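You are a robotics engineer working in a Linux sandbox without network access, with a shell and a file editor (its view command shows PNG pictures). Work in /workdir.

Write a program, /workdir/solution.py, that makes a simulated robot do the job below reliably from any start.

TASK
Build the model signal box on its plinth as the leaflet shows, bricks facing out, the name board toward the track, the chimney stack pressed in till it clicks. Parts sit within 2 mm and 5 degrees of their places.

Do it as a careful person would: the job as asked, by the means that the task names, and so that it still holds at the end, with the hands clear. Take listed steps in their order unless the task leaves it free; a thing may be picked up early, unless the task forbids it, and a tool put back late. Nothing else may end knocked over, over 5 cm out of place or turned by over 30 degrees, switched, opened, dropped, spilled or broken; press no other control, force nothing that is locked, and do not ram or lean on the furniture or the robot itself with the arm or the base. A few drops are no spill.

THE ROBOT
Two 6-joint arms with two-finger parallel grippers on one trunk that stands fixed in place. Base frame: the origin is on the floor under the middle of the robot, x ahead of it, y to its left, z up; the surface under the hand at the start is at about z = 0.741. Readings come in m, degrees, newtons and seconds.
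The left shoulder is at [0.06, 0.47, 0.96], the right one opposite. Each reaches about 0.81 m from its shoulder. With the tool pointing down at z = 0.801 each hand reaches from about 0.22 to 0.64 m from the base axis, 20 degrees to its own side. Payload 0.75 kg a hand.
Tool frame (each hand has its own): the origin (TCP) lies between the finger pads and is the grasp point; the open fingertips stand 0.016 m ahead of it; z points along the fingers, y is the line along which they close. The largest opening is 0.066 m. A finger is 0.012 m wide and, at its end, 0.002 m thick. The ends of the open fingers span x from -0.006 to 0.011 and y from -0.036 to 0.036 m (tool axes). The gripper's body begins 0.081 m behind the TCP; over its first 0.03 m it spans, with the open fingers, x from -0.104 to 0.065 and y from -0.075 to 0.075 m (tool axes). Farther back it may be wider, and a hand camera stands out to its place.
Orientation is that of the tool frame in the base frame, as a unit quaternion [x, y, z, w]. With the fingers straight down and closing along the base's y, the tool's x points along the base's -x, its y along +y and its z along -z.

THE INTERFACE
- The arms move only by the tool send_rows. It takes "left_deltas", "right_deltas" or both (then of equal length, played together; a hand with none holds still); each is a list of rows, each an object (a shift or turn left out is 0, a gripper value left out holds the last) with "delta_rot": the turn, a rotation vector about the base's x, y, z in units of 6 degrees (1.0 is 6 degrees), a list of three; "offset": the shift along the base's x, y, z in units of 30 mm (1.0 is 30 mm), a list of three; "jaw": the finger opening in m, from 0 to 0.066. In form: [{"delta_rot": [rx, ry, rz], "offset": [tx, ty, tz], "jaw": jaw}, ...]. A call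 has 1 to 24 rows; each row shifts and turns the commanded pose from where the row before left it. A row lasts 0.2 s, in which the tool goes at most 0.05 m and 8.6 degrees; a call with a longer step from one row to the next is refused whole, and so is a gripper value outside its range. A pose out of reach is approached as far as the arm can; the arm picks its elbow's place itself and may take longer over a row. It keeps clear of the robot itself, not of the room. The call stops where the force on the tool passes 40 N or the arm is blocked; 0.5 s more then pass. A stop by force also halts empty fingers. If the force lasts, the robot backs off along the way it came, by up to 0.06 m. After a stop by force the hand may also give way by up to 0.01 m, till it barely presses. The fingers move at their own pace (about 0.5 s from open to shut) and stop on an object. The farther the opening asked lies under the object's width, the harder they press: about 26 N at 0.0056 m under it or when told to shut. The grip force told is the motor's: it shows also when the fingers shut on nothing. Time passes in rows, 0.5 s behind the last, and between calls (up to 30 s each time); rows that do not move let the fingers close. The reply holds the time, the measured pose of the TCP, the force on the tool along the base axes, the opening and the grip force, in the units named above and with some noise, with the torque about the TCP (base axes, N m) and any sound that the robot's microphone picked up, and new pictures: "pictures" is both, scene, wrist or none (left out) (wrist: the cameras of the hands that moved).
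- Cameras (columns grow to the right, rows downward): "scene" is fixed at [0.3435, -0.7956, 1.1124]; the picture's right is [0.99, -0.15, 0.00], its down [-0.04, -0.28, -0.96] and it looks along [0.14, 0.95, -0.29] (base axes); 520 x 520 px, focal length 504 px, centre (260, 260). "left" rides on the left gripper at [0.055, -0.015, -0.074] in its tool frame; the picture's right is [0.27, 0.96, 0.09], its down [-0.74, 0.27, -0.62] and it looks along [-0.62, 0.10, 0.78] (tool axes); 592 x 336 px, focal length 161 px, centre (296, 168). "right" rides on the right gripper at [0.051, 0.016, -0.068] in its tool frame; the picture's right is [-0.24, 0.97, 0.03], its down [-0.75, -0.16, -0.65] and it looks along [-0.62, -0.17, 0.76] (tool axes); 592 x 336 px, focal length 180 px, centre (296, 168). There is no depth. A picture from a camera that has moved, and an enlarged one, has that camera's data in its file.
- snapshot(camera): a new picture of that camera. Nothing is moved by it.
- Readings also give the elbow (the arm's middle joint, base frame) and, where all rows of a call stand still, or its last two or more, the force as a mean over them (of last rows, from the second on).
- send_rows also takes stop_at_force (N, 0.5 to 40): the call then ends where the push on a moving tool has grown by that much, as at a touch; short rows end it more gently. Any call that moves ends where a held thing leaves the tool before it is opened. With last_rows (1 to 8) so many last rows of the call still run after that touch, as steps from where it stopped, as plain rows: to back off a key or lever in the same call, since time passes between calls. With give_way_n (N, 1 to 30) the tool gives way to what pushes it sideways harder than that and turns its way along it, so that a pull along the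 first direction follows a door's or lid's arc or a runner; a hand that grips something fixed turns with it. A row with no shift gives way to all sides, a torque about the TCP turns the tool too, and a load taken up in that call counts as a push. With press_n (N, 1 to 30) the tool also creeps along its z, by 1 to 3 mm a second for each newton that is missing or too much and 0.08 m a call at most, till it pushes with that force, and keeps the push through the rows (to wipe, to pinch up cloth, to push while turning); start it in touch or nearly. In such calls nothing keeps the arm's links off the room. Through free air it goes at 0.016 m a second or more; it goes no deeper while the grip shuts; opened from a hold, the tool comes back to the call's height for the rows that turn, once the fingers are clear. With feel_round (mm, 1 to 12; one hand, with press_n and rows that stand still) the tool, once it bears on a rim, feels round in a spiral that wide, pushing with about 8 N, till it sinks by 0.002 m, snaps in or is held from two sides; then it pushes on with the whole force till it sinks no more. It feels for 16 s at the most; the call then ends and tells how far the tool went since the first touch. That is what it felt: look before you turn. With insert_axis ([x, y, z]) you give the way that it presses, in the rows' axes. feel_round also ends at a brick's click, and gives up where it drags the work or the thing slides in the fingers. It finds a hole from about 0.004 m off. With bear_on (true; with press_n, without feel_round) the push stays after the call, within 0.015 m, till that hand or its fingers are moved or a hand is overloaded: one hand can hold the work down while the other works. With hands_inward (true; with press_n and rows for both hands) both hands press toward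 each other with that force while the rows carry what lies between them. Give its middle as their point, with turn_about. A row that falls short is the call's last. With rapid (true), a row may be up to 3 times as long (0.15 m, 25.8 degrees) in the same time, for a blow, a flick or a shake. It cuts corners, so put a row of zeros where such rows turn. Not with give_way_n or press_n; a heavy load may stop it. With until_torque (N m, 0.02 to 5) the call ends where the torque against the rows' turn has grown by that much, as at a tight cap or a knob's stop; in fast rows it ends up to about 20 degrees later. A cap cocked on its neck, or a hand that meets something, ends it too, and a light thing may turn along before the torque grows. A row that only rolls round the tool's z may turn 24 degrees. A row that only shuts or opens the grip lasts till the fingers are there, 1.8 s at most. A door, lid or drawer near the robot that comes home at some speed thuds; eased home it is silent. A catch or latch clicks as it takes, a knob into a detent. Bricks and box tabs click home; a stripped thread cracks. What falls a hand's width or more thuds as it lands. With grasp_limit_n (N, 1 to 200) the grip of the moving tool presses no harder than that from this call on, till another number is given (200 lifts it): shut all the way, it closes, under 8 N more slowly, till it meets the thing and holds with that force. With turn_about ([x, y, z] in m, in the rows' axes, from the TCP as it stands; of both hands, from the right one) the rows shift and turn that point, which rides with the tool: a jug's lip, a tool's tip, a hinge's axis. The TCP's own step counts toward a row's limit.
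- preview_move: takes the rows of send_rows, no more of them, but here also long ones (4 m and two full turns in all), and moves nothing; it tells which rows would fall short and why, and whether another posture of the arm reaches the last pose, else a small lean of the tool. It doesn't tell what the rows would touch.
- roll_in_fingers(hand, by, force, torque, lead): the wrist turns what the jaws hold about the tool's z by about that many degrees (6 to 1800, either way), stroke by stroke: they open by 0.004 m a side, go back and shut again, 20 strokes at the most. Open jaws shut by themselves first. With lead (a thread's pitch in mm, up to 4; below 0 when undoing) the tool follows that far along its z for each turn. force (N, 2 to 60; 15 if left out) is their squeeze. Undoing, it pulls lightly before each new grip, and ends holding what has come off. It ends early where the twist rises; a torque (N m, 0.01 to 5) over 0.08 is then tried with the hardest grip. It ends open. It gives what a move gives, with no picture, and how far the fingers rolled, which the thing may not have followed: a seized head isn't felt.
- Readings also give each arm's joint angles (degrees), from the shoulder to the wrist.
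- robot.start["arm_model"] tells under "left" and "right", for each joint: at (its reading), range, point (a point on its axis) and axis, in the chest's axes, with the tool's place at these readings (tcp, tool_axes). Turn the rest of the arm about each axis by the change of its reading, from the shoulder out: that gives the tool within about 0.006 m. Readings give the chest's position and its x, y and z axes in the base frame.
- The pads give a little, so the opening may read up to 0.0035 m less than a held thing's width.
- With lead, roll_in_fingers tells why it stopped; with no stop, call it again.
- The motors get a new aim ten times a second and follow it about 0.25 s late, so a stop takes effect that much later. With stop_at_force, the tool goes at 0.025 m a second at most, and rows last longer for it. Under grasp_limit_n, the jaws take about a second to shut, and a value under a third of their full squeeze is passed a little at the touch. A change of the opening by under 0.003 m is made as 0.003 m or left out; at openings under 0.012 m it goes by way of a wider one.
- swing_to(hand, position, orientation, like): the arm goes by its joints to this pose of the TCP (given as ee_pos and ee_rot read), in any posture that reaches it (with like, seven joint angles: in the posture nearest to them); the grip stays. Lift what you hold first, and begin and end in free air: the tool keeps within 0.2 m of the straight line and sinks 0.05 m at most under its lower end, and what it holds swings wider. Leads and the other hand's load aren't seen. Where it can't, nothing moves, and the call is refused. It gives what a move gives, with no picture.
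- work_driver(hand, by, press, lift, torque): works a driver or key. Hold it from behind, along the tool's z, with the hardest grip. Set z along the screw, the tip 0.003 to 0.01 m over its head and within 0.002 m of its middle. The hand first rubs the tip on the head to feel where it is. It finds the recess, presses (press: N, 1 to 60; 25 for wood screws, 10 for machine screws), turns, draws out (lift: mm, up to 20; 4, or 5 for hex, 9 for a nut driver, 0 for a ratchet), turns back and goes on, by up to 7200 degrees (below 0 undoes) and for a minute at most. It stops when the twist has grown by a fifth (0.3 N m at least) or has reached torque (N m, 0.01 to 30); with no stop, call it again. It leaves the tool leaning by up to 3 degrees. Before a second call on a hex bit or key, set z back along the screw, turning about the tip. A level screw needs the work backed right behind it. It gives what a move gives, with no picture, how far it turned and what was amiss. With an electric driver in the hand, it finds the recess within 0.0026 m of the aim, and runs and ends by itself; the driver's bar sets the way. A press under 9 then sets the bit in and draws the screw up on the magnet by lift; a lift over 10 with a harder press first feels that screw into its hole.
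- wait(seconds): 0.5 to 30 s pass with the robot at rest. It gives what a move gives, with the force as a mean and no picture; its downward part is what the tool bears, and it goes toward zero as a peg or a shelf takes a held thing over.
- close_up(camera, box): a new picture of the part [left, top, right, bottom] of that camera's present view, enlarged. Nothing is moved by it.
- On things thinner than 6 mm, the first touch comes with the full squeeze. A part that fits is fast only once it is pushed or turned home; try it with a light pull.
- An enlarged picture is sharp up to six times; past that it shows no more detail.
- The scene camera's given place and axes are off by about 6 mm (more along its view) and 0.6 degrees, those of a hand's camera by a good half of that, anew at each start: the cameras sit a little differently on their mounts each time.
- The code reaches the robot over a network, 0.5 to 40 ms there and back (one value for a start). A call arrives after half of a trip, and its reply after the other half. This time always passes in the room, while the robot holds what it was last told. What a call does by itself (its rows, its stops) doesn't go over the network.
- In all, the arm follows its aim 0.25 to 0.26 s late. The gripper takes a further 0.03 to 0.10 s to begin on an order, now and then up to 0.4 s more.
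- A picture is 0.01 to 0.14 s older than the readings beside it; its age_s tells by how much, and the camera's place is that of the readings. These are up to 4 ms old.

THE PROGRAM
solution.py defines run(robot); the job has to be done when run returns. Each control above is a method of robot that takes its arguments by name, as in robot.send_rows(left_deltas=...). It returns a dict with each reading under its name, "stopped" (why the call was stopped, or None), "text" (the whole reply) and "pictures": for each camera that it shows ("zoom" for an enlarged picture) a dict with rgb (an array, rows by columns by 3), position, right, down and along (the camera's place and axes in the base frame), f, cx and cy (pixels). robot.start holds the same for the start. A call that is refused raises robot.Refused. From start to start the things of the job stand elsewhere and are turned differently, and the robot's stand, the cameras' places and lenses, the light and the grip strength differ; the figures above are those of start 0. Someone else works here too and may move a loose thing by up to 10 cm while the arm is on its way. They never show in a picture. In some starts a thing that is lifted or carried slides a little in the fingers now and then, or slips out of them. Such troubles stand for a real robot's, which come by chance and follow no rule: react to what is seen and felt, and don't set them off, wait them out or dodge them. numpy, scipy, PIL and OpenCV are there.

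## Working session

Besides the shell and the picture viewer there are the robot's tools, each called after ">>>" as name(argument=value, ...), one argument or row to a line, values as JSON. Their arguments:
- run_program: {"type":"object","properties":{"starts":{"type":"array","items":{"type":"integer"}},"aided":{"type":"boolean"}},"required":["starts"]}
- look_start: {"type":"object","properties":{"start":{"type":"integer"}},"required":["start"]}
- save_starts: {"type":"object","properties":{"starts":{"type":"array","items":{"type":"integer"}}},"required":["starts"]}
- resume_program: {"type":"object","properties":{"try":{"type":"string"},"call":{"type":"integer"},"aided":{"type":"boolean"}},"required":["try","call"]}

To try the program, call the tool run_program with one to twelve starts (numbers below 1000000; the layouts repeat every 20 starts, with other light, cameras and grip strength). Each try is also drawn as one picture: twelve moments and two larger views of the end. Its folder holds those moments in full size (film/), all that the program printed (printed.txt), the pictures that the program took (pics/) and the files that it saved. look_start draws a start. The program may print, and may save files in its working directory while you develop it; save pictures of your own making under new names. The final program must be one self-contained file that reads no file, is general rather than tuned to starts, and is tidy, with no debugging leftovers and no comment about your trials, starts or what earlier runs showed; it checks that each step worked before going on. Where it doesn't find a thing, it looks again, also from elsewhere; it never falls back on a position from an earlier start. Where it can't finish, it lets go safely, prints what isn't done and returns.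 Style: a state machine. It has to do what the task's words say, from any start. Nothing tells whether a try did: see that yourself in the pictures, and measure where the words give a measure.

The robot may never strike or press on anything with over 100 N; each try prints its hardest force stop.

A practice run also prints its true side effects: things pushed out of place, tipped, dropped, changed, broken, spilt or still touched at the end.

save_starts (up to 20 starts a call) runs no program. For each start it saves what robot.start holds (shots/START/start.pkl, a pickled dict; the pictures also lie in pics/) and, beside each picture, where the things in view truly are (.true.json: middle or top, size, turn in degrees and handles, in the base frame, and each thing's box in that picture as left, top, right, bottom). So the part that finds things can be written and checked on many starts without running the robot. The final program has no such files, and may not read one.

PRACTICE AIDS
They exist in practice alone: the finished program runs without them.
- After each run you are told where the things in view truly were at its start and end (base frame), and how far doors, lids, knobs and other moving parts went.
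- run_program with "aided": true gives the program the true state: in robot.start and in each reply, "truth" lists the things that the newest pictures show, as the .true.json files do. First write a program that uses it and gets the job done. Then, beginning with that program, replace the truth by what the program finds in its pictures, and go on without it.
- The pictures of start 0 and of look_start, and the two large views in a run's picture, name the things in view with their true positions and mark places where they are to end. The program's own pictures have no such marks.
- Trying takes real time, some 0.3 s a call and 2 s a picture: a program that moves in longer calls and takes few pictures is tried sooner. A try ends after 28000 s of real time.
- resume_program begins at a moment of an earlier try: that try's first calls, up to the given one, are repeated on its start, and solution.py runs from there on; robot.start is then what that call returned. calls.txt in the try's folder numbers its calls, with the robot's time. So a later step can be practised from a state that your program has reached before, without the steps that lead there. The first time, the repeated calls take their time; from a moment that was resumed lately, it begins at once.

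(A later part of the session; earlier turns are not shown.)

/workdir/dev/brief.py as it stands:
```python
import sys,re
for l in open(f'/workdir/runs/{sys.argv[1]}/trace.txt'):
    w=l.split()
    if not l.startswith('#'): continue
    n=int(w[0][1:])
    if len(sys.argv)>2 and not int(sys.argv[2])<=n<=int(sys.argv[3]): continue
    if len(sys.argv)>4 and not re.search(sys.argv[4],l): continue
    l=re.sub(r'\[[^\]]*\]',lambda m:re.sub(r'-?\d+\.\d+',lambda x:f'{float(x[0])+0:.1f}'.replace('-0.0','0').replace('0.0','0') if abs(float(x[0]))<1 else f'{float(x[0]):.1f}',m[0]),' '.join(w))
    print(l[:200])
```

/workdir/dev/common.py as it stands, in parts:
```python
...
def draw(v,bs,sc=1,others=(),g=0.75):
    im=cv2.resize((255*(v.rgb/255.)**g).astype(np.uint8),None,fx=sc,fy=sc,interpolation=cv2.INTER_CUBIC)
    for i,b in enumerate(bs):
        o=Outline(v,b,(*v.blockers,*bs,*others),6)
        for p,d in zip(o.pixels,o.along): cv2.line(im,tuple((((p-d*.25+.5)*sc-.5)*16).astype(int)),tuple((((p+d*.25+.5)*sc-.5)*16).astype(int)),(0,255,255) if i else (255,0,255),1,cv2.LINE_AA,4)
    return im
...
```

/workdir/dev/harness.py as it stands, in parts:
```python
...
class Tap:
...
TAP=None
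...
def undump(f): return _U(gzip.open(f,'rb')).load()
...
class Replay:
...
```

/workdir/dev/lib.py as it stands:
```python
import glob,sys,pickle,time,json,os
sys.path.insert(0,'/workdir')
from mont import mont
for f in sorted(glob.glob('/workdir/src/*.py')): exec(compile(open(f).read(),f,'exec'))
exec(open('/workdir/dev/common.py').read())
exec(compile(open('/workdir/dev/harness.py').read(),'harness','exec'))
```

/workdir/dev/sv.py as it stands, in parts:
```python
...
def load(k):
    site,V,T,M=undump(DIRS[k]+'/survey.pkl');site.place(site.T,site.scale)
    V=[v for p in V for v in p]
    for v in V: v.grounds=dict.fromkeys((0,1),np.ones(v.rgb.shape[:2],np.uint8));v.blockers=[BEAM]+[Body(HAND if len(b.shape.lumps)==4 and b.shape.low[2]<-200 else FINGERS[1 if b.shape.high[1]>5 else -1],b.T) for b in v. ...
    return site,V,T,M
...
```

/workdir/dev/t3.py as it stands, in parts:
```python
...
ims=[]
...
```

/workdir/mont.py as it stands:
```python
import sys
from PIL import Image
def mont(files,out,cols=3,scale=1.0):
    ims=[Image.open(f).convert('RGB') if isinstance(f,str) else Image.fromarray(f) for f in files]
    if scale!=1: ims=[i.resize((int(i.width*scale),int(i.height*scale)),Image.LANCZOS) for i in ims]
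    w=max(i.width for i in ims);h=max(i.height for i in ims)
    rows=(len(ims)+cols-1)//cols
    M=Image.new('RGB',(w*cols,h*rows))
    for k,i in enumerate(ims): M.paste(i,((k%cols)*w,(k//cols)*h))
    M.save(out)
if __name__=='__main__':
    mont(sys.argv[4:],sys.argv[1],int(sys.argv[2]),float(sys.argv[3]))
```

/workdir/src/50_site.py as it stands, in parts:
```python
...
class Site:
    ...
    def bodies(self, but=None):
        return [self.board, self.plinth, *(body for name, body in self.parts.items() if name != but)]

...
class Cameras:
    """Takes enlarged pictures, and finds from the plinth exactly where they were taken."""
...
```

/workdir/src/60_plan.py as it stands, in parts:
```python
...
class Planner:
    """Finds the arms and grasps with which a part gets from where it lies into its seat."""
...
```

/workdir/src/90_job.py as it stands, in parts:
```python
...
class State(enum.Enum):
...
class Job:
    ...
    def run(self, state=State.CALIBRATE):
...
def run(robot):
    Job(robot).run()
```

>>> run_program(
  starts=[57,40,41,43,46,49],
)

```text
start 57: the program ran to its end; ended at 2388 s after 1218 calls; force stops 0; side effects: none; picture: runs/024_start57/film.png
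truly, at the start (base frame, m): two-window wall middle [0.507, 0.234, 0.766], turned -93.0 degrees; flue wall middle [0.454, 0.234, 0.766], turned -90.0 degrees; door wall middle [0.389, 0.264, 0.766], turned -86.0 degrees; one-window wall middle [0.378, 0.195, 0.766], turned -90.0 degrees; socketed floor middle [0.603, 0.148, 0.748], turned 80.0 degrees; lever frame middle [0.313, -0.133, 0.76], turned -8.0 degrees; model stove middle [0.627, -0.229, 0.739], turned -85.0 degrees; model desk middle [0.341, -0.223, 0.755], turned 113.0 degrees; glazed cabin middle [0.532, -0.121, 0.768], turned 19.0 degrees; slate roof middle [0.451, -0.175, 0.759], turned 116.0 degrees; green stair unit middle [0.542, -0.252, 0.772], turned -9.0 degrees; brick chimney stack middle [0.416, 0.188, 0.75], turned 138.0 degrees; signal box plinth middle [0.409, 0.005, 0.773], turned -90.0 degrees; signal box kit board middle [0.451, 0.005, 0.742], turned -90.0 degrees; blue plug middle [0.522, 0.422, 0.739], turned 90.0 degrees
truly, at the end (base frame, m): two-window wall middle [0.382, 0.031, 0.78], turned -86.0 degrees; flue wall middle [0.42, 0.033, 0.78], turned 94.0 degrees; door wall middle [0.398, 0.078, 0.78], turned -176.0 degrees; one-window wall middle [0.404, -0.015, 0.78], turned 4.0 degrees; socketed floor middle [0.4, 0.032, 0.806], turned -86.0 degrees; lever frame middle [0.3, -0.152, 0.749], turned -9.0 degrees; model stove middle [0.627, -0.229, 0.739], turned -85.0 degrees; model desk middle [0.41, 0.02, 0.82], turned -86.0 degrees; glazed cabin middle [0.52, -0.11, 0.768], turned 22.0 degrees; slate roof middle [0.442, -0.167, 0.759], turned 121.0 degrees; green stair unit middle [0.406, -0.043, 0.779], turned -86.0 degrees; brick chimney stack middle [0.369, 0.181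, 0.75], turned 98.0 degrees
PICK: the fingers did not close on the door wall
PICK: the fingers did not close on the door wall
PICK: the fingers did not close on the door wall
INSERT: the plinth is not to be seen clearly
INSPECT: neither hand can take the stove
INSPECT: neither hand can take the stove
INSPECT: neither hand can take the stove
INSPECT: neither hand can take the stove
INSPECT: neither hand can take the stove
INSPECT: neither hand can take the stove
INSPECT: neither hand can take the stove
INSPECT: neither hand can take the stove
Not done: stove, lever frame, cabin, roof, chimney

start 40: the program ran to its end; ended at 2667 s after 1375 calls; force stops 0; side effects: none; picture: runs/024_start40/film.png
truly, at the start (base frame, m): two-window wall middle [0.499, 0.246, 0.775], turned -92.0 degrees; flue wall middle [0.448, 0.242, 0.775], turned -90.0 degrees; door wall middle [0.371, 0.282, 0.775], turned -90.0 degrees; one-window wall middle [0.371, 0.202, 0.775], turned -90.0 degrees; socketed floor middle [0.55, 0.013, 0.759], turned 7.0 degrees; lever frame middle [0.606, -0.184, 0.764], turned -4.0 degrees; model stove middle [0.559, -0.237, 0.771], turned 85.0 degrees; model desk middle [0.282, -0.226, 0.753], turned -4.0 degrees; glazed cabin middle [0.33, -0.154, 0.776], turned 83.0 degrees; slate roof middle [0.446, -0.193, 0.768], turned 78.0 degrees; green stair unit middle [0.509, -0.269, 0.78], turned 114.0 degrees; brick chimney stack middle [0.553, -0.057, 0.758], turned 103.0 degrees; signal box plinth middle [0.403, 0.008, 0.782], turned -90.0 degrees; signal box kit board middle [0.446, 0.008, 0.751], turned -90.0 degrees; blue plug middle [0.516, 0.425, 0.747], turned 90.0 degrees
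truly, at the end (base frame, m): two-window wall middle [0.395, 0.028, 0.789], turned -91.0 degrees; flue wall middle [0.434, 0.027, 0.789], turned 89.0 degrees; door wall middle [0.415, 0.075, 0.789], turned 179.0 degrees; one-window wall middle [0.413, -0.02, 0.789], turned -1.0 degrees; socketed floor middle [0.414, 0.028, 0.815], turned -91.0 degrees; lever frame middle [0.404, 0.034, 0.835], turned -91.0 degrees; glazed cabin middle [0.414, 0.028, 0.842], turned -90.0 degrees; slate roof middle [0.414, 0.028, 0.877], turned -90.0 degrees; green stair unit middle [0.413, -0.05, 0.788], turned -91.0 degrees; brick chimney stack middle [0.424, 0.059, 0.904], turned -90.0 degrees
PICK: the one-window wall is no longer where it was
INSPECT: the door wall is not where it was
The signal box is built.

start 41: the program ran to its end; ended at 2158 s after 1142 calls; force stops 0; side effects: none; picture: runs/024_start41/film.png
truly, at the start (base frame, m): two-window wall middle [0.527, 0.234, 0.774], turned -80.0 degrees; flue wall middle [0.477, 0.25, 0.774], turned -90.0 degrees; door wall middle [0.404, 0.288, 0.774], turned -90.0 degrees; one-window wall middle [0.403, 0.213, 0.774], turned -90.0 degrees; socketed floor middle [0.549, -0.009, 0.759], turned -51.0 degrees; lever frame middle [0.465, -0.238, 0.768], turned 34.0 degrees; model stove middle [0.353, -0.071, 0.77], turned -116.0 degrees; model desk middle [0.356, -0.19, 0.763], turned 71.0 degrees; glazed cabin middle [0.58, -0.151, 0.775], turned -99.0 degrees; slate roof middle [0.463, -0.136, 0.767], turned -102.0 degrees; green stair unit middle [0.552, -0.234, 0.779], turned -165.0 degrees; brick chimney stack middle [0.316, 0.037, 0.747], turned -12.0 degrees; signal box plinth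 middle [0.433, 0.028, 0.781], turned -90.0 degrees; signal box kit board middle [0.474, 0.028, 0.75], turned -90.0 degrees; blue plug middle [0.547, 0.444, 0.747], turned 90.0 degrees; red plug middle [0.623, 0.444, 0.747], turned 90.0 degrees
truly, at the end (base frame, m): two-window wall middle [0.427, 0.046, 0.787], turned -91.0 degrees; flue wall middle [0.465, 0.045, 0.787], turned 89.0 degrees; door wall middle [0.446, 0.091, 0.787], turned 179.0 degrees; one-window wall middle [0.444, 0.001, 0.787], turned -1.0 degrees; socketed floor middle [0.445, 0.046, 0.812], turned -91.0 degrees; lever frame middle [0.436, 0.051, 0.83], turned -91.0 degrees; model stove middle [0.454, 0.075, 0.833], turned 179.0 degrees; model desk middle [0.453, 0.032, 0.826], turned -91.0 degrees; glazed cabin middle [0.445, 0.045, 0.837], turned -91.0 degrees; slate roof middle [0.445, 0.045, 0.871], turned -91.0 degrees; green stair unit middle [0.444, -0.028, 0.786], turned -90.0 degrees; brick chimney stack middle [0.455, 0.075, 0.897], turned 91.0 degrees
The signal box is built.

start 43: the program ran to its end; ended at 2298 s after 1223 calls; force stops 0; side effects: none; picture: runs/024_start43/film.png
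truly, at the start (base frame, m): two-window wall middle [0.461, 0.147, 0.767], turned -75.0 degrees; flue wall middle [0.42, 0.14, 0.767], turned -88.0 degrees; door wall middle [0.344, 0.176, 0.767], turned -88.0 degrees; one-window wall middle [0.322, 0.092, 0.767], turned -102.0 degrees; socketed floor middle [0.511, 0.045, 0.752], turned 36.0 degrees; lever frame middle [0.297, 0.005, 0.761], turned -77.0 degrees; model stove middle [0.44, -0.364, 0.763], turned 153.0 degrees; model desk middle [0.302, -0.149, 0.756], turned -93.0 degrees; glazed cabin middle [0.561, -0.265, 0.768], turned 127.0 degrees; slate roof middle [0.393, -0.271, 0.76], turned 4.0 degrees; green stair unit middle [0.508, -0.324, 0.772], turned -44.0 degrees; brick chimney stack middle [0.26, -0.107, 0.74], turned -90.0 degrees; signal box plinth middle [0.385, -0.088, 0.774], turned -88.0 degrees; signal box kit board middle [0.426, -0.087, 0.743], turned -88.0 degrees; blue plug middle [0.482, 0.333, 0.74], turned 92.0 degrees; red plug middle [0.558, 0.335, 0.74], turned 92.0 degrees
truly, at the end (base frame, m): two-window wall middle [0.38, -0.07, 0.78], turned -88.0 degrees; flue wall middle [0.418, -0.069, 0.78], turned 92.0 degrees; door wall middle [0.397, -0.024, 0.78], turned -178.0 degrees; one-window wall middle [0.4, -0.115, 0.78], turned 2.0 degrees; socketed floor middle [0.399, -0.07, 0.806], turned -88.0 degrees; lever frame middle [0.389, -0.065, 0.824], turned -88.0 degrees; model stove middle [0.406, -0.039, 0.827], turned 4.0 degrees; model desk middle [0.408, -0.083, 0.82], turned 93.0 degrees; glazed cabin middle [0.399, -0.07, 0.832], turned -88.0 degrees; slate roof middle [0.399, -0.07, 0.866], turned -88.0 degrees; green stair unit middle [0.4, -0.144, 0.78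], turned -88.0 degrees; brick chimney stack middle [0.407, -0.039, 0.892], turned 91.0 degrees
The signal box is built.

start 46: the program ran to its end; ended at 2348 s after 1200 calls; force stops 0; side effects: none; picture: runs/024_start46/film.png
truly, at the start (base frame, m): two-window wall middle [0.591, 0.149, 0.779], turned -96.0 degrees; flue wall middle [0.506, 0.157, 0.779], turned -94.0 degrees; door wall middle [0.433, 0.201, 0.779], turned -94.0 degrees; one-window wall middle [0.428, 0.123, 0.779], turned -94.0 degrees; socketed floor middle [0.56, -0.026, 0.764], turned -98.0 degrees; lever frame middle [0.313, -0.041, 0.751], turned 67.0 degrees; model stove middle [0.585, -0.105, 0.775], turned -58.0 degrees; model desk middle [0.572, -0.319, 0.768], turned 149.0 degrees; glazed cabin middle [0.574, -0.201, 0.78], turned -91.0 degrees; slate roof middle [0.441, -0.312, 0.772], turned 28.0 degrees; green stair unit middle [0.519, -0.351, 0.784], turned 96.0 degrees; brick chimney stack middle [0.54, 0.209, 0.762], turned 167.0 degrees; signal box plinth middle [0.446, -0.07, 0.786], turned -94.0 degrees; signal box kit board middle [0.488, -0.073, 0.755], turned -94.0 degrees; blue plug middle [0.588, 0.338, 0.751], turned 86.0 degrees
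truly, at the end (base frame, m): two-window wall middle [0.432, -0.045, 0.793], turned -90.0 degrees; flue wall middle [0.471, -0.044, 0.793], turned 90.0 degrees; door wall middle [0.45, 0.002, 0.793], turned -180.0 degrees; one-window wall middle [0.451, -0.091, 0.793], turned 0.0 degrees; socketed floor middle [0.45, -0.045, 0.818], turned -89.0 degrees; lever frame middle [0.441, -0.039, 0.837], turned -90.0 degrees; model stove middle [0.459, -0.013, 0.84], turned 1.0 degrees; model desk middle [0.46, -0.058, 0.833], turned 91.0 degrees; glazed cabin middle [0.451, -0.044, 0.845], turned -89.0 degrees; slate roof middle [0.451, -0.044, 0.88], turned -89.0 degrees; green stair unit middle [0.451, -0.121, 0.792], turned -90.0 degrees; brick chimney stack middle [0.46, -0.012, 0.906], turned -180.0 degrees
The signal box is built.

start 49: the program ran to its end; ended at 2367 s after 1230 calls; force stops 0; side effects: none; picture: runs/024_start49/film.png
truly, at the start (base frame, m): two-window wall middle [0.545, 0.225, 0.766], turned -87.0 degrees; flue wall middle [0.478, 0.222, 0.766], turned -87.0 degrees; door wall middle [0.403, 0.256, 0.766], turned -87.0 degrees; one-window wall middle [0.405, 0.198, 0.766], turned -86.0 degrees; socketed floor middle [0.584, 0.052, 0.751], turned -89.0 degrees; lever frame middle [0.358, 0.035, 0.76], turned 16.0 degrees; model stove middle [0.334, -0.07, 0.752], turned -85.0 degrees; model desk middle [0.346, -0.205, 0.745], turned -45.0 degrees; glazed cabin middle [0.607, -0.118, 0.767], turned 89.0 degrees; slate roof middle [0.514, -0.16, 0.759], turned 92.0 degrees; green stair unit middle [0.55, -0.274, 0.77], turned -44.0 degrees; brick chimney stack middle [0.357, 0.271, 0.75], turned -110.0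 degrees; signal box plinth middle [0.446, 0.0, 0.772], turned -87.0 degrees; signal box kit board middle [0.486, 0.002, 0.742], turned -87.0 degrees
truly, at the end (base frame, m): two-window wall middle [0.441, 0.014, 0.779], turned -89.0 degrees; flue wall middle [0.478, 0.014, 0.779], turned 91.0 degrees; door wall middle [0.458, 0.058, 0.779], turned -179.0 degrees; one-window wall middle [0.46, -0.031, 0.779], turned 1.0 degrees; socketed floor middle [0.459, 0.013, 0.803], turned -89.0 degrees; lever frame middle [0.45, 0.019, 0.822], turned -89.0 degrees; model stove middle [0.467, 0.044, 0.824], turned -90.0 degrees; model desk middle [0.468, 0.001, 0.817], turned 91.0 degrees; glazed cabin middle [0.459, 0.013, 0.829], turned -90.0 degrees; slate roof middle [0.459, 0.013, 0.862], turned -90.0 degrees; green stair unit middle [0.46, -0.059, 0.778], turned -89.0 degrees; brick chimney stack middle [0.468, 0.043, 0.887], turned 90.0 degrees
PICK: the right arm stopped: stopped in row 7 (right hand): the held thing left the tool; the commanded pose is now the measured one
The signal box is built.
```

```bash
cd /workdir && ls runs | tail -8 && cp solution.py dev/solution_024.py && python dev/brief.py 024_start57 0 2000 "seek|inspect|=====|TROUBLE|carry|askew|SEATED|closed|stock" | cut -c1-170 | grep -v "stock" | head -90; tail -3 /tmp/mem.log
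```

```text
023_start27
023_start37
024_start40
024_start41
024_start43
024_start46
024_start49
024_start57
#185 seek roof roof 2.22 2.22 [179.9 41.5 -0.2]
#185 seek floor floor 2.09 2.09 [-143.8 190.4 -2.9]
#185 seek cabin cabin 1.58 1.58 [127.0 122.1 0.7]
#185 seek stairs stairs 1.60 1.60 [257.4 133.4 0.7]
#185 seek lever frame lever frame 1.58 1.58 [138.0 -95.8 0.2]
#185 seek stove stove 2.07 2.07 [236.3 198.6 -4.1]
#185 seek two-window wall two-window wall 1.70 1.70 [-229.6 98.2 -0.1]
#185 seek flue wall flue wall 1.57 1.57 [-229.1 47.0 -0.1]
#185 seek desk desk 1.54 1.54 [228.8 -67.7 0.2]
#185 seek door wall door wall 1.65 1.65 [-259.2 -18.8 -0.1]
#185 seek chimney chimney 1.65 1.65 [-194.0 -5.9 5.5]
#185 seek one-window wall one-window wall 1.37 1.37 [-191.2 -34.0 1.5]
#207 inspect flue wall flue wall 1.71 [0.4 0.1 0.3 0.2 0 0]
#207 ===== flue wall left 0.95 lean 8.05 cant 2.78 [-0.8 0 30.0]
#218 closed 2.40 3.31
#222 grip vs plan [-2.3 0 -0.8 -0.4 1.3 -0.3] askew 0.51
#222 carry Way 0.67
#266 SEATED flue wall 0.87 0.41 [-0.3 0.2 0.1 0.5 0.1 -0.1]
#288 seek door wall door wall 1.60 1.60 [-260.4 -7.2 10.2]
#294 inspect two-window wall two-window wall 1.82 [0 0.3 0.2 0.6 0 0]
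#294 ===== two-window wall left 0.67 lean 7.40 cant -0.25 [0.8 0 30.0]
#305 closed 2.40 3.31
#309 grip vs plan [-1.2 0 1.3 0 -0.4 -0.2] askew 0.23
#309 carry Way 0.39
#349 SEATED two-window wall 0.79 0.69 [-0.4 0.1 0.2 0.8 0.1 0.1]
#371 seek floor floor 2.06 2.06 [-141.2 200.0 -8.3]
#377 inspect one-window wall one-window wall 1.67 [1.5 2.9 -1.1 2.4 -0.9 0.6]
#377 ===== one-window wall left 2.12 lean 14.90 cant -0.28 [1.6 0 35.0]
#388 closed 2.40 3.31
#392 grip vs plan [0.1 0 -1.0 0 -1.2 -0.2] askew 0.23
#392 carry Way 1.80
#432 SEATED one-window wall 0.88 0.64 [0.6 0.5 0.1 0.5 -0.1 0.1]
#452 inspect door wall door wall 1.48 [0.4 0.7 0 0.4 -0.2 0.6]
#452 ===== door wall left 10.34 lean 37.64 cant 0.29 [0 -3.2 38.4]
#463 closed 28.60 29.76
#467 grip vs plan [-2.3 0.1 1.9 -6.0 -0.6 -8.2] askew 2.20
#472 carry Stopover 6.00
#496 inspect door wall door wall 1.49 [-0.6 -44.4 4.2 0.5 130.2 124.3]
#496 ===== door wall left 16.05 lean 40.18 cant -0.22 [0 1.6 39.5]
#508 closed 0.00 29.76
#511 TROUBLE the fingers did not close on the door wall
#534 inspect door wall door wall 1.15 [16.4 -0.8 33.5 -1.7 -161.7 0.3]
#534 ===== door wall left 11.71 lean 26.52 cant 0.02 [0 -1.2 39.9]
#546 closed 28.60 29.76
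#550 grip vs plan [-2.1 -0.1 1.0 0.7 3.8 -0.5] askew 0.80
#555 carry Stopover 7.20
#574 inspect door wall door wall 1.02 [0 40.9 2.3 0.8 -126.5 126.2]
#574 ===== door wall left 11.87 lean 22.65 cant -1.31 [0.1 -0.8 40.1]
#586 closed 0.00 29.76
#589 TROUBLE the fingers did not close on the door wall
#612 inspect door wall door wall 1.70 [0.1 0 38.2 -0.2 180.0 2.0]
#612 ===== door wall left 10.48 lean 36.96 cant 0.07 [0 -1.6 39.7]
#624 closed 0.00 29.76
#627 TROUBLE the fingers did not close on the door wall
#650 inspect door wall door wall 1.29 [26.1 2.9 -6.0 -1.5 -10.9 11.3]
#650 ===== door wall left 17.44 lean 3.74 cant -0.04 [-9.1 -0.2 23.2]
#664 closed 45.20 46.39
#668 grip vs plan [2.1 -1.0 -1.6 -0.5 4.5 -0.7] askew 0.89
#668 carry Stopover 16.85
#686 inspect door wall door wall 1.75 [-0.3 -0.3 0.3 0.2 0.3 0.5]
#686 ===== door wall left 8.61 lean 22.32 cant 0.50 [0 -0.7 40.1]
#698 closed 28.60 29.76
#702 grip vs plan [-0.7 0 1.4 0.7 1.5 -0.7] askew 0.97
#702 carry Way 4.31
#791 SEATED door wall 0.87 0.43 [0.1 -0.3 -0.1 0 0.1 -0.3]
#811 inspect floor floor 2.23 [-0.1 -0.4 0 -0.3 -0.1 -0.4]
#811 ===== floor left 13.95 lean 31.25 cant 8.98 [13.6 0.1 6.5]
#822 closed 42.20 46.68
#826 grip vs plan [4.1 1.2 8.0 15.8 3.8 -11.2] askew 8.34
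#826 carry Stopover 6.19
#848 inspect floor floor 2.15 [-0.3 1.0 -0.2 0.1 0.1 -0.1]
#848 ===== floor left 2.21 lean 0.08 cant -0.05 [0 0 1.8]
#859 closed 45.60 46.68
#863 grip vs plan [-1.6 0.1 -0.4 -0.1 -0.6 -0.1] askew 0.15
#863 carry Way 1.31
#872 TROUBLE the plinth is not to be seen clearly
#878 carry Way 1.01
#910 SEATED floor 0.94 0.84 [-0.4 -0.6 -0.2 0 -0.1 -0.1]
#928 seek roof roof 0.18 0.18 [-124.4 -187.5 -3.3]
#928 seek roof roof 0.10 0.10 [-71.8 -197.8 16.2]
#928 seek roof roof -0.04 -0.04 [-325.3 -212.1 -4.6]
#928 seek cabin cabin 0.17 0.17 [-160.2 -146.4 33.9]
#928 seek cabin cabin 0.39 0.39 [-113.3 -116.8 -11.6]
#928 seek cabin cabin 0.07 0.07 [-276.1 -139.8 -22.6]
#928 seek stairs stairs 0.30 0.30 [-287.6 -142.1 -0.2]
#928 seek stairs stairs 0.31 0.31 [-100.4 -123.0 4.0]
#928 seek stairs stairs 0.00 0.00 [153.0 81.1 0]
#928 seek lever frame lever frame 0.18 0.18 [-100.3 -176.6 -9.4]
#928 seek lever frame lever frame 0.01 0.01 [-154.2 -161.6 -1.2]
#928 seek lever frame lever frame 0.40 0.40 [-313.7 -174.3 -16.4]
Mem:            3984         340        3691          13         153        3644
03:06:50
Mem:            3984         337        3699          13         144        3647
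```

View /workdir/runs/024_start57/film.png

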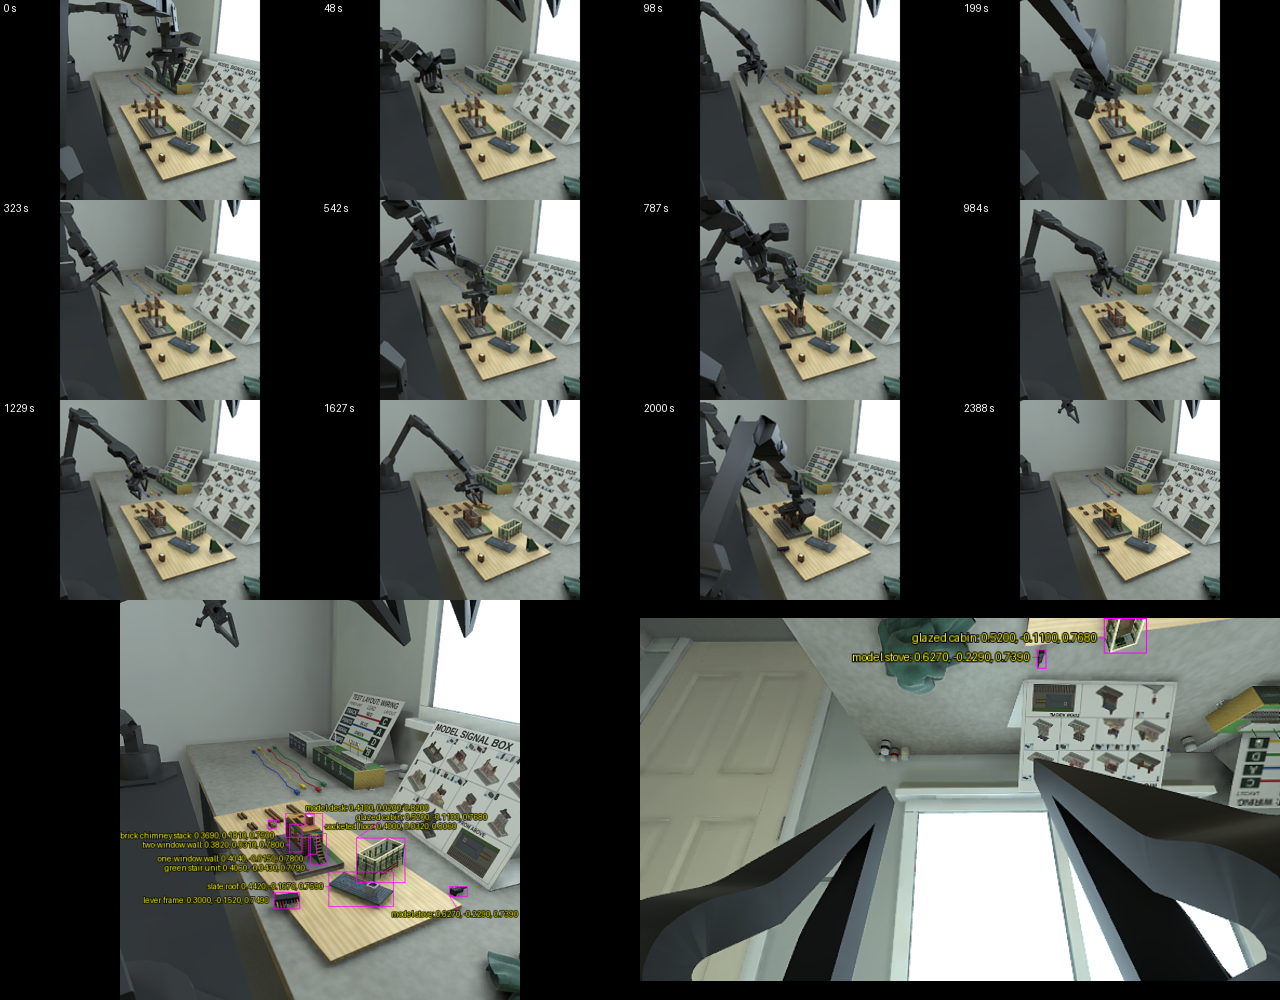

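```bash
cd /workdir && python dev/brief.py 024_start57 800 928 "" | cut -c1-210 | grep -v "lower" | head -90
```

```text
#800 stock lever frame 0.62 0.62
#801 stock stove 0.74 0.73
#802 stock desk 0.70 0.70
#803 stock chimney 0.57 0.56
#804 stock floor 0.75 0.75
#804 STATE INSPECT floor t 1805 cpu 324 MB 448
#811 inspect floor floor 2.23 [-0.1 -0.4 0 -0.3 -0.1 -0.4]
#811 ===== floor left 13.95 lean 31.25 cant 8.98 [13.6 0.1 6.5]
#811 STATE PICK floor t 1830 cpu 338 MB 448
#814 refine floor 0.91 0.80 [0.2 0.1 -0.1 0.3 0.1 0.2]
#817 refine floor 0.90 0.81 [-0.4 0.1 0.2 -0.1 -0.1 -0.1]
#822 closed 42.20 46.68
#826 measure 0.84 [0.9 0.8] 0.68 [0.8 1.9 -1.2 8.0 -2.3 0.4]
#826 grip vs plan [4.1 1.2 8.0 15.8 3.8 -11.2] askew 8.34
#826 STATE CARRY floor t 1860 cpu 339 MB 448
#826 carry Stopover 6.19
#826 STATE SET_DOWN floor t 1860 cpu 339 MB 448
#830 measure 0.88 [0.9 0.8] 0.87 [0 -0.1 0 -0.1 0 0]
#837 STATE INSPECT floor t 1881 cpu 340 MB 448
#848 inspect floor floor 2.15 [-0.3 1.0 -0.2 0.1 0.1 -0.1]
#848 ===== floor left 2.21 lean 0.08 cant -0.05 [0 0 1.8]
#848 STATE PICK floor t 1905 cpu 343 MB 448
#851 refine floor 0.87 0.84 [0.4 0.2 0.3 0 0 0]
#854 refine floor 0.96 0.86 [-0.3 0.1 -0.1 0.1 0 0.1]
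#859 closed 45.60 46.68
#863 measure 0.89 [1.0 0.8] 0.87 [-0.3 0 -0.8 0 -0.1 -0.2]
#863 grip vs plan [-1.6 0.1 -0.4 -0.1 -0.6 -0.1] askew 0.15
#863 STATE CARRY floor t 1926 cpu 344 MB 448
#863 carry Way 1.31
#863 STATE INSERT floor t 1926 cpu 344 MB 448
#865 watcher [64.3 0.4 112.6 -26.3 31.5 76.8] [97.4 -189.0 270.6]
#867 -- attempt 0 (-1, -1) 0.00 4
#868 go [23.5 3.8 -1.8 0.3] togo [2.5 1.4] depths [-15.4 -17.4 -17.9 -20.0] err [0.2 -0.6 -2.6] Fz 2.80
#869 go [21.4 4.2 -1.6 -0.1] togo [1.8 2.8] depths [-13.3 -15.5 -15.6 -17.8] err [-0.4 0.5 2.2] Fz 2.80
#872 slide 0.49 [-2.9 -22.6 6.7]
#872 slid 0.29 [-0.1 0.2 -0.2] 0.35 [0.1 0.3 0.1] 0.27 [0.2 0.2 0.4] 0.30 [0 -1.2 0.3] plays
#872 TROUBLE the plinth is not to be seen clearly
#872 STATE RECOVER floor t 1951 cpu 349 MB 655
#876 slide 0.89 [-4.3 -21.3 3.9]
#878 measure 0.91 [0.9 0.9] 0.78 [0 0 0 0 0 0.1]
#878 STATE CARRY floor t 1964 cpu 351 MB 661
#878 carry Way 1.01
#878 STATE INSERT floor t 1964 cpu 351 MB 661
#881 watcher [68.4 -0.5 114.0 -30.0 33.1 63.2] [110.7 -208.6 261.8]
#883 -- attempt 0 (-1, -1) 0.00 4
#884 go [28.2 3.9 -1.7 -0.1] togo [2.8 2.6] depths [-20.2 -22.3 -22.5 -24.6] err [0.6 0.4 2.1] Fz 4.20
#885 go [20.2 4.0 -1.7 -0.1] togo [2.2 2.4] depths [-12.1 -14.2 -14.5 -16.6] err [0.1 0.1 1.1] Fz 4.10
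#888 slide 0.77 [0 0.1 0]
#888 slid 0.79 [0.2 -0.1 0] 0.94 [0.1 -0.1 -0.1] 0.76 [-0.1 -0.1 -0.1] 0.79 [0.3 0.6 0.2] plays
#888 measure 0.96 [0.9 1.0 1.0] 0.81 [0 -0.1 0 0.1 0 0]
#888 SEEN [20.1 4.1 -1.7 -0.1] togo [2.2 2.5] depths [-12.0 -14.2 -14.3 -16.5] Fz 4.10
#889 go [15.1 4.0 -1.7 0.1] togo [2.1 1.9] depths [-7.0 -9.1 -9.4 -11.5] err [-0.1 -0.3 0] Fz 2.80
#890 go [13.2 4.2 -1.9 0.1] togo [2.6 3.3] depths [-4.9 -7.1 -7.6 -9.8] err [0.4 1.1 0.6] Fz 2.80
#891 go [10.3 4.0 -1.9 0.1] togo [2.1 2.3] depths [-2.1 -4.2 -4.8 -6.9] err [-0.1 0.1 -0.3] Fz 4.00
#892 go [6.4 3.9 -1.6 -0.2] togo [1.9 2.4] depths [1.6 -0.5 -0.6 -2.7] err [-0.2 0.1 -0.5] Fz 1.20
#893 go [4.5 4.2 -2.1 0.1] togo [-0.6 0.3] depths [3.8 1.6 1.0 -1.2] err [-0.2 0.7 -0.2] Fz -4.60
#894 go [4.0 4.1 -2.2 0.2] togo [0.6 -0.2] depths [4.5 2.3 1.4 -0.8] err [1.0 0.8 1.5] Fz 2.80
#895 go [2.6 4.2 -2.1 -0.1] togo [-0.2 -0.1] depths [5.7 3.5 2.9 0.7] err [0.9 0.9 0.8] Fz 4.20
#896 go [1.1 4.1 -1.9 0.1] togo [-0.9 -1.1] depths [7.1 5.0 4.5 2.3] err [0.3 0.2 0.5] Fz 2.00
#899 slide 0.81 [-0.9 -0.3 0.2]
#899 slid 0.85 [0.1 -0.2 0] 0.97 [0.1 -0.1 -0.1] 0.82 [-0.1 0 -0.1] 0.85 [-0.1 0 0] plays
#899 measure 0.92 [0.9 0.9 0.9] 0.79 [0 0.2 0 -0.3 0 -2.0]
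#899 SEEN [1.3 3.8 0.1 0] togo [-0.3 -0.6] depths [5.5 3.5 5.6 3.7] Fz 2.00
#900 go [0.1 0.3 -0.3 0] togo [-0.3 -0.4] depths [6.0 5.9 5.6 5.5] err [-0.3 -0.4 0.6] Fz 1.00
#903 slide 0.81 [-0.2 0.1 0]
#903 slid 0.84 [0.1 -0.1 0] 0.93 [-0.2 0.1 0] 0.81 [0 0 -0.1] 0.85 [0.1 0 0] plays
#903 measure 0.94 [0.9 1.0 0.9] 0.78 [0 0 0 0.1 -0.1 0]
#903 SEEN [0.1 0.3 -0.2 -0.1] togo [-0.4 -0.6] depths [6.0 5.8 5.7 5.5] Fz 1.00
#907 STATE CHECK floor t 2030 cpu 357 MB 661
#910 slide 0.80 [-0.1 0.1 0]
#910 slid 0.84 [0.2 -0.2 0] 0.93 [0 -0.2 0] 0.81 [-0.1 0.1 -0.2] 0.82 [-0.1 -0.1 0] plays
#910 SEATED floor 0.94 0.84 [-0.4 -0.6 -0.2 0 -0.1 -0.1]
#910 STATE SURVEY stairs t 2033 cpu 359 MB 661
#915 slide 0.90 [-0.1 0.1 0]
#916 stock roof 0.37 0.79
#917 stock cabin -0.12 0.52
#918 stock stairs 0.08 0.73
#919 stock lever frame -0.20 0.62
#920 stock stove 0.73 0.74
#921 stock desk 0.68 0.70
#922 stock chimney 0.04 0.57
#928 seek roof roof 0.18 0.18 [-124.4 -187.5 -3.3]
#928 seek roof roof 0.10 0.10 [-71.8 -197.8 16.2]
#928 seek roof roof -0.04 -0.04 [-325.3 -212.1 -4.6]
#928 seek cabin cabin 0.17 0.17 [-160.2 -146.4 33.9]
#928 seek cabin cabin 0.39 0.39 [-113.3 -116.8 -11.6]
#928 seek cabin cabin 0.07 0.07 [-276.1 -139.8 -22.6]
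#928 seek stairs stairs 0.30 0.30 [-287.6 -142.1 -0.2]
#928 seek stairs stairs 0.31 0.31 [-100.4 -123.0 4.0]
#928 seek stairs stairs 0.00 0.00 [153.0 81.1 0]
```

```bash
cd /workdir && python dev/brief.py 024_start57 811 848 "lower|closed" | cut -c1-210; ls runs/024_start57/ | grep -E "^v08[0-7]"; cat dev/stack.py; python dev/stack.py 024_start57 0.7 817 826 848
```

```text
#816 lower 28 [2.1 -2.8 4.4 -0.5 -0.7 0] 3.10
#819 lower 16 [-2.6 0.1 -2.4 0.1 0.7 0.1] 3.10
#820 lower 6 [0.5 -1.0 0.1 0.1 0.2 -0.2] 4.90
#821 lower 0 [0.3 0.6 0 0.1 -0.3 -0.1] 4.10
#822 closed 42.20 46.68
#828 lower 25 [2.0 0.5 -0.4 0.1 -0.3 0.3] 4.70
#831 lower 14 [-1.7 1.1 -2.4 0.3 0.2 -0.3] 4.80
#832 lower 6 [0.3 0.3 -0.2 0.1 0.1 0] 4.90
#833 lower 0 [0 -0.6 1.0 -0.2 0 0] 3.70
v0811_examine.jpg
v0814_refine.jpg
v0817_refine.jpg
v0826_held.jpg
v0830_held.jpg
v0848_examine.jpg
v0851_refine.jpg
v0854_refine.jpg
v0863_held.jpg
v0872_lost.jpg
v0878_held.jpg
# usage: stack.py run scale glob...   -> /tmp/a.png
import cv2,numpy as np,sys,glob
fs=[f for g in sys.argv[3:] for f in sorted(glob.glob(f'/workdir/runs/{sys.argv[1]}/v*{g}*.jpg'))]
ims=[cv2.imread(f) for f in fs];w=max(i.shape[1] for i in ims)
im=np.vstack([np.pad(i,((0,0),(0,w-i.shape[1]),(0,0))) for i in ims]);sc=float(sys.argv[2])
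cv2.imwrite('/tmp/a.png',cv2.resize(im,None,fx=sc,fy=sc,interpolation=cv2.INTER_AREA));print([f.split('/')[-1] for f in fs])
['v0817_refine.jpg', 'v0826_held.jpg', 'v0848_examine.jpg']
```

View /tmp/a.png

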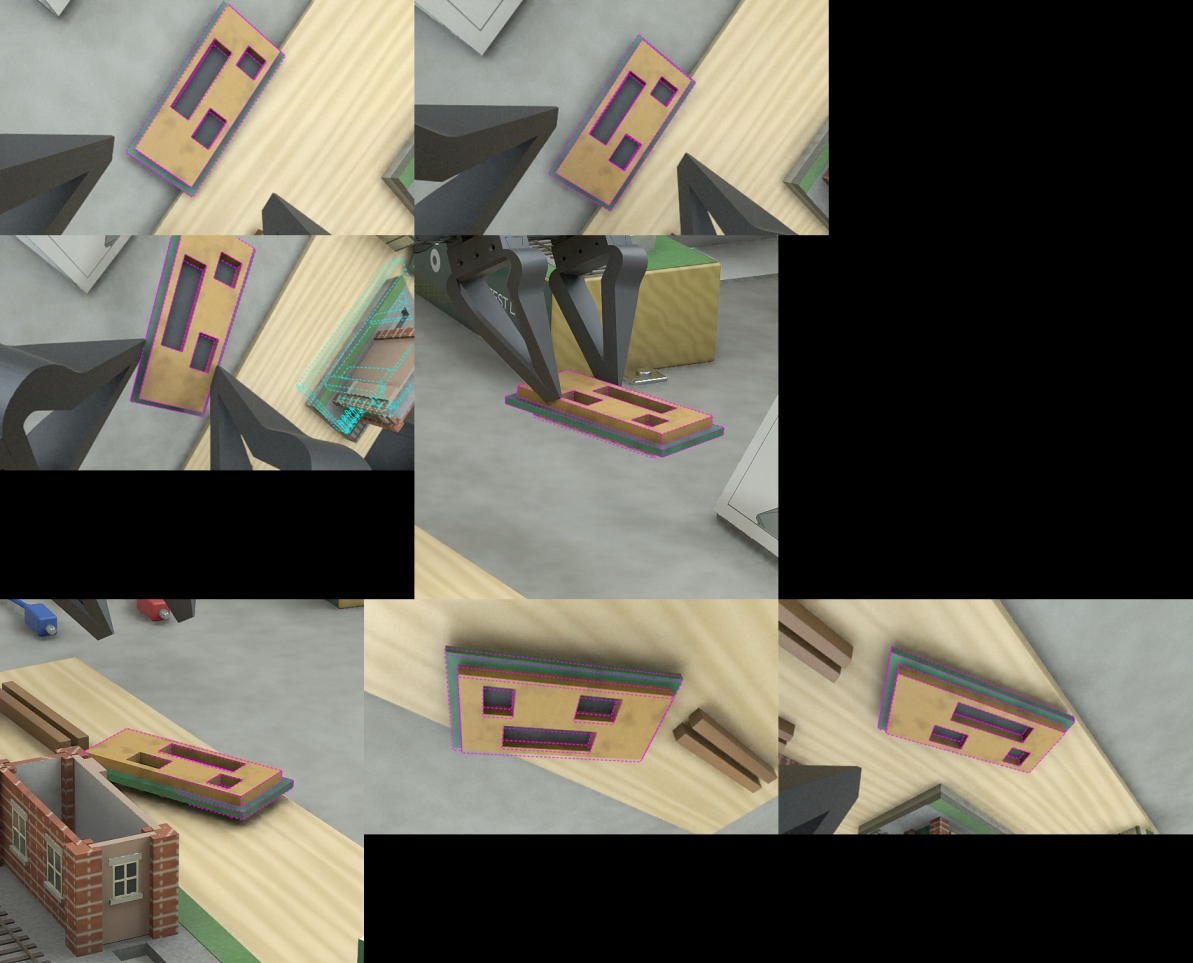

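```bash
cd /workdir && cat dev/rp.py dev/jl.py dev/common.py; python dev/jl.py 024_start57 811 830; sed -n 812,828p runs/024_start57/calls.txt | cut -c1-200
```

```text
# usage: rp.py run kfile-number ncalls : replay the logged replies through the present code
from lib import *
import lib
d,k,n=sys.argv[1],int(sys.argv[2]),int(sys.argv[3])
lib.TAP=Tap(Replay(d,k),k)
def tr(*a):
    print(f'#{lib.TAP.n}',*map(fmt,a))
    if lib.TAP.n>k+n: sys.exit()
lib.trace=tr;lib.watch=lambda j,s:tr('STATE',s.name);os.chdir('/tmp')
f=glob.glob(f'/workdir/runs/{d}/k{k:04d}*')[0];job,_=undump(f);job.run(State[f.split('/')[-1][6:-4]])
from lib import *
s,log=read_log(sys.argv[1])
for n,k,a,r in log:
    if int(sys.argv[2])<=n<=int(sys.argv[3]) and k=='send_rows':
        h='left' if 'left_deltas' in a else 'right';print(n,h,len(a[h+'_deltas']),r[h+'_ee_pos'],r[h+'_joint angles'],r[h+'_ft_force'],r[h+'_grip_width'])

import pickle,time
np.set_printoptions(precision=2,suppress=True,linewidth=200)
TN={'floor':'socketed floor','stairs':'green stair unit','desk':'model desk','stove':'model stove','cabin':'glazed cabin','roof':'slate roof','chimney':'brick chimney stack','plinth':'signal box plinth','board':'signal box kit board'}
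def tpose(t): return pose(rot([0,0,np.radians(t['yaw'])]),[t['centre'][0]*1000,t['centre'][1]*1000,t['foot_top_z'][0]*1000])
def tw(T): return twist(T)*[1,1,1,57.3,57.3,57.3]
def draw(v,bs,sc=1,others=(),g=0.75):
    im=cv2.resize((255*(v.rgb/255.)**g).astype(np.uint8),None,fx=sc,fy=sc,interpolation=cv2.INTER_CUBIC)
    for i,b in enumerate(bs):
        o=Outline(v,b,(*v.blockers,*bs,*others),6)
        for p,d in zip(o.pixels,o.along): cv2.line(im,tuple((((p-d*.25+.5)*sc-.5)*16).astype(int)),tuple((((p+d*.25+.5)*sc-.5)*16).astype(int)),(0,255,255) if i else (255,0,255),1,cv2.LINE_AA,4)
    return im
def true_body(site,name,t):
    sh=site.shapes[name];c=np.array(t['centre'])*1000
    if t['tilt']<10: return Body(sh,shift(c)@turn(Z,t['yaw'])@shift(-sh.middle))
    if t['tilt']>50: return Body(sh,shift(c)@turn(Z,t['yaw'])@resting_turns(name)[1]@shift(-sh.middle))
    return Body(sh,shift(c)@turn(Z,t['yaw'])@shift(-sh.middle))
812 left 17 [0.5988, 0.2004, 0.8046] [18.0, 55.9, 0.0, 53.3, 30.1, 64.4, 113.1] [2.1, 0.0, 5.2] 0.0656
813 left 1 [0.5988, 0.2004, 0.8046] [18.0, 55.9, 0.0, 53.3, 30.1, 64.4, 113.1] [2.4, -0.6, 3.7] 0.0656
815 left 12 [0.6062, 0.1651, 0.7989] [21.2, 61.6, 0.0, 43.0, 28.5, 66.4, 118.6] [-16.0, 6.6, 3.6] 0.0656
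816 left 8 [0.6078, 0.1648, 0.7797] [21.1, 63.7, 0.0, 42.7, 29.2, 64.6, 117.4] [4.0, -1.4, 3.1] 0.0656
818 left 1 [0.6077, 0.1648, 0.7797] [21.1, 63.7, 0.0, 42.7, 29.2, 64.6, 117.4] [4.3, -1.4, 3.2] 0.0656
819 left 8 [0.6028, 0.1677, 0.7613] [21.0, 65.0, 0.0, 43.5, 29.3, 63.9, 116.9] [-6.7, 2.4, 3.1] 0.0656
820 left 8 [0.6058, 0.1666, 0.7537] [21.0, 66.6, 0.0, 41.7, 29.3, 63.9, 116.5] [-20.3, 7.1, 4.9] 0.0656
821 left 7 [0.6053, 0.168, 0.7477] [20.9, 66.7, 0.0, 42.9, 29.6, 62.4, 115.4] [-7.4, 2.9, 4.1] 0.0656
822 left 1 [0.6112, 0.173, 0.7497] [20.2, 66.6, 0.0, 42.8, 30.2, 62.0, 115.2] [16.2, -4.3, 4.7] 0.0422
823 left 8 [0.6108, 0.1739, 0.7717] [20.2, 63.8, 0.0, 44.1, 29.4, 63.2, 116.6] [23.5, -8.2, -8.8] 0.0422
824 left 7 [0.611, 0.1745, 0.8153] [20.2, 59.8, 0.0, 43.3, 28.3, 67.4, 119.4] [1.9, -2.2, -7.5] 0.0422
827 left 20 [0.4802, 0.1723, 0.8058] [27.5, 33.8, 0.0, 96.9, 38.0, 34.5, 117.9] [1.9, -1.1, 4.5] 0.0422
828 left 9 [0.4816, 0.1701, 0.7873] [27.7, 36.3, 0.0, 96.9, 41.1, 32.2, 114.4] [-0.7, 0.3, 4.7] 0.0422
812 1601.3 s send_rows
813 1602.0 s send_rows
814 1602.0 s close_up
815 1605.1 s send_rows
816 1607.2 s send_rows
817 1607.2 s close_up
818 1608.0 s send_rows
819 1610.1 s send_rows
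820 1612.2 s send_rows
821 1614.1 s send_rows
822 1615.5 s send_rows
823 1617.7 s send_rows
824 1619.6 s send_rows
825 1619.6 s close_up
826 1619.6 s close_up
827 1625.0 s send_rows
828 1627.3 s send_rows
```

```bash
cd /workdir/dev && export OMP_NUM_THREADS=1 && cat > rv.py <<'E'
# usage: rv.py run kfile callnos... : replay, draw site overlay on those pictures -> /tmp/a.png
from lib import *
import lib
d,k,want=sys.argv[1],int(sys.argv[2]),list(map(int,sys.argv[3:]))
lib.TAP=Tap(Replay(d,k),k);ims=[]
lib.trace=lambda *a:None;lib.watch=lambda j,s:None;lib.show=lambda *a:None;os.chdir('/workdir/dev')
f=glob.glob(f'/workdir/runs/{d}/k{k:04d}*')[0];job,_=undump(f)
w=Cameras.window
def win(s,*a,**kw):
    v=w(s,*a,**kw)
    if lib.TAP.n in want: ims.append(cv2.resize(draw(v,job.site.bodies()+([job.rig.load.body] if job.rig.load else [])),(592,336)))
    if lib.TAP.n>=max(want): mont(ims,'/tmp/a.png',2,.9);sys.exit()
    return v
Cameras.window=win
job.planner=Planner(job.site,job.rig.arms.values(),job.name)
job.run(State[f.split('/')[-1][6:-4]])
E
python rv.py 024_start57 804 814 817 825 826
```

```text
(no output)
```

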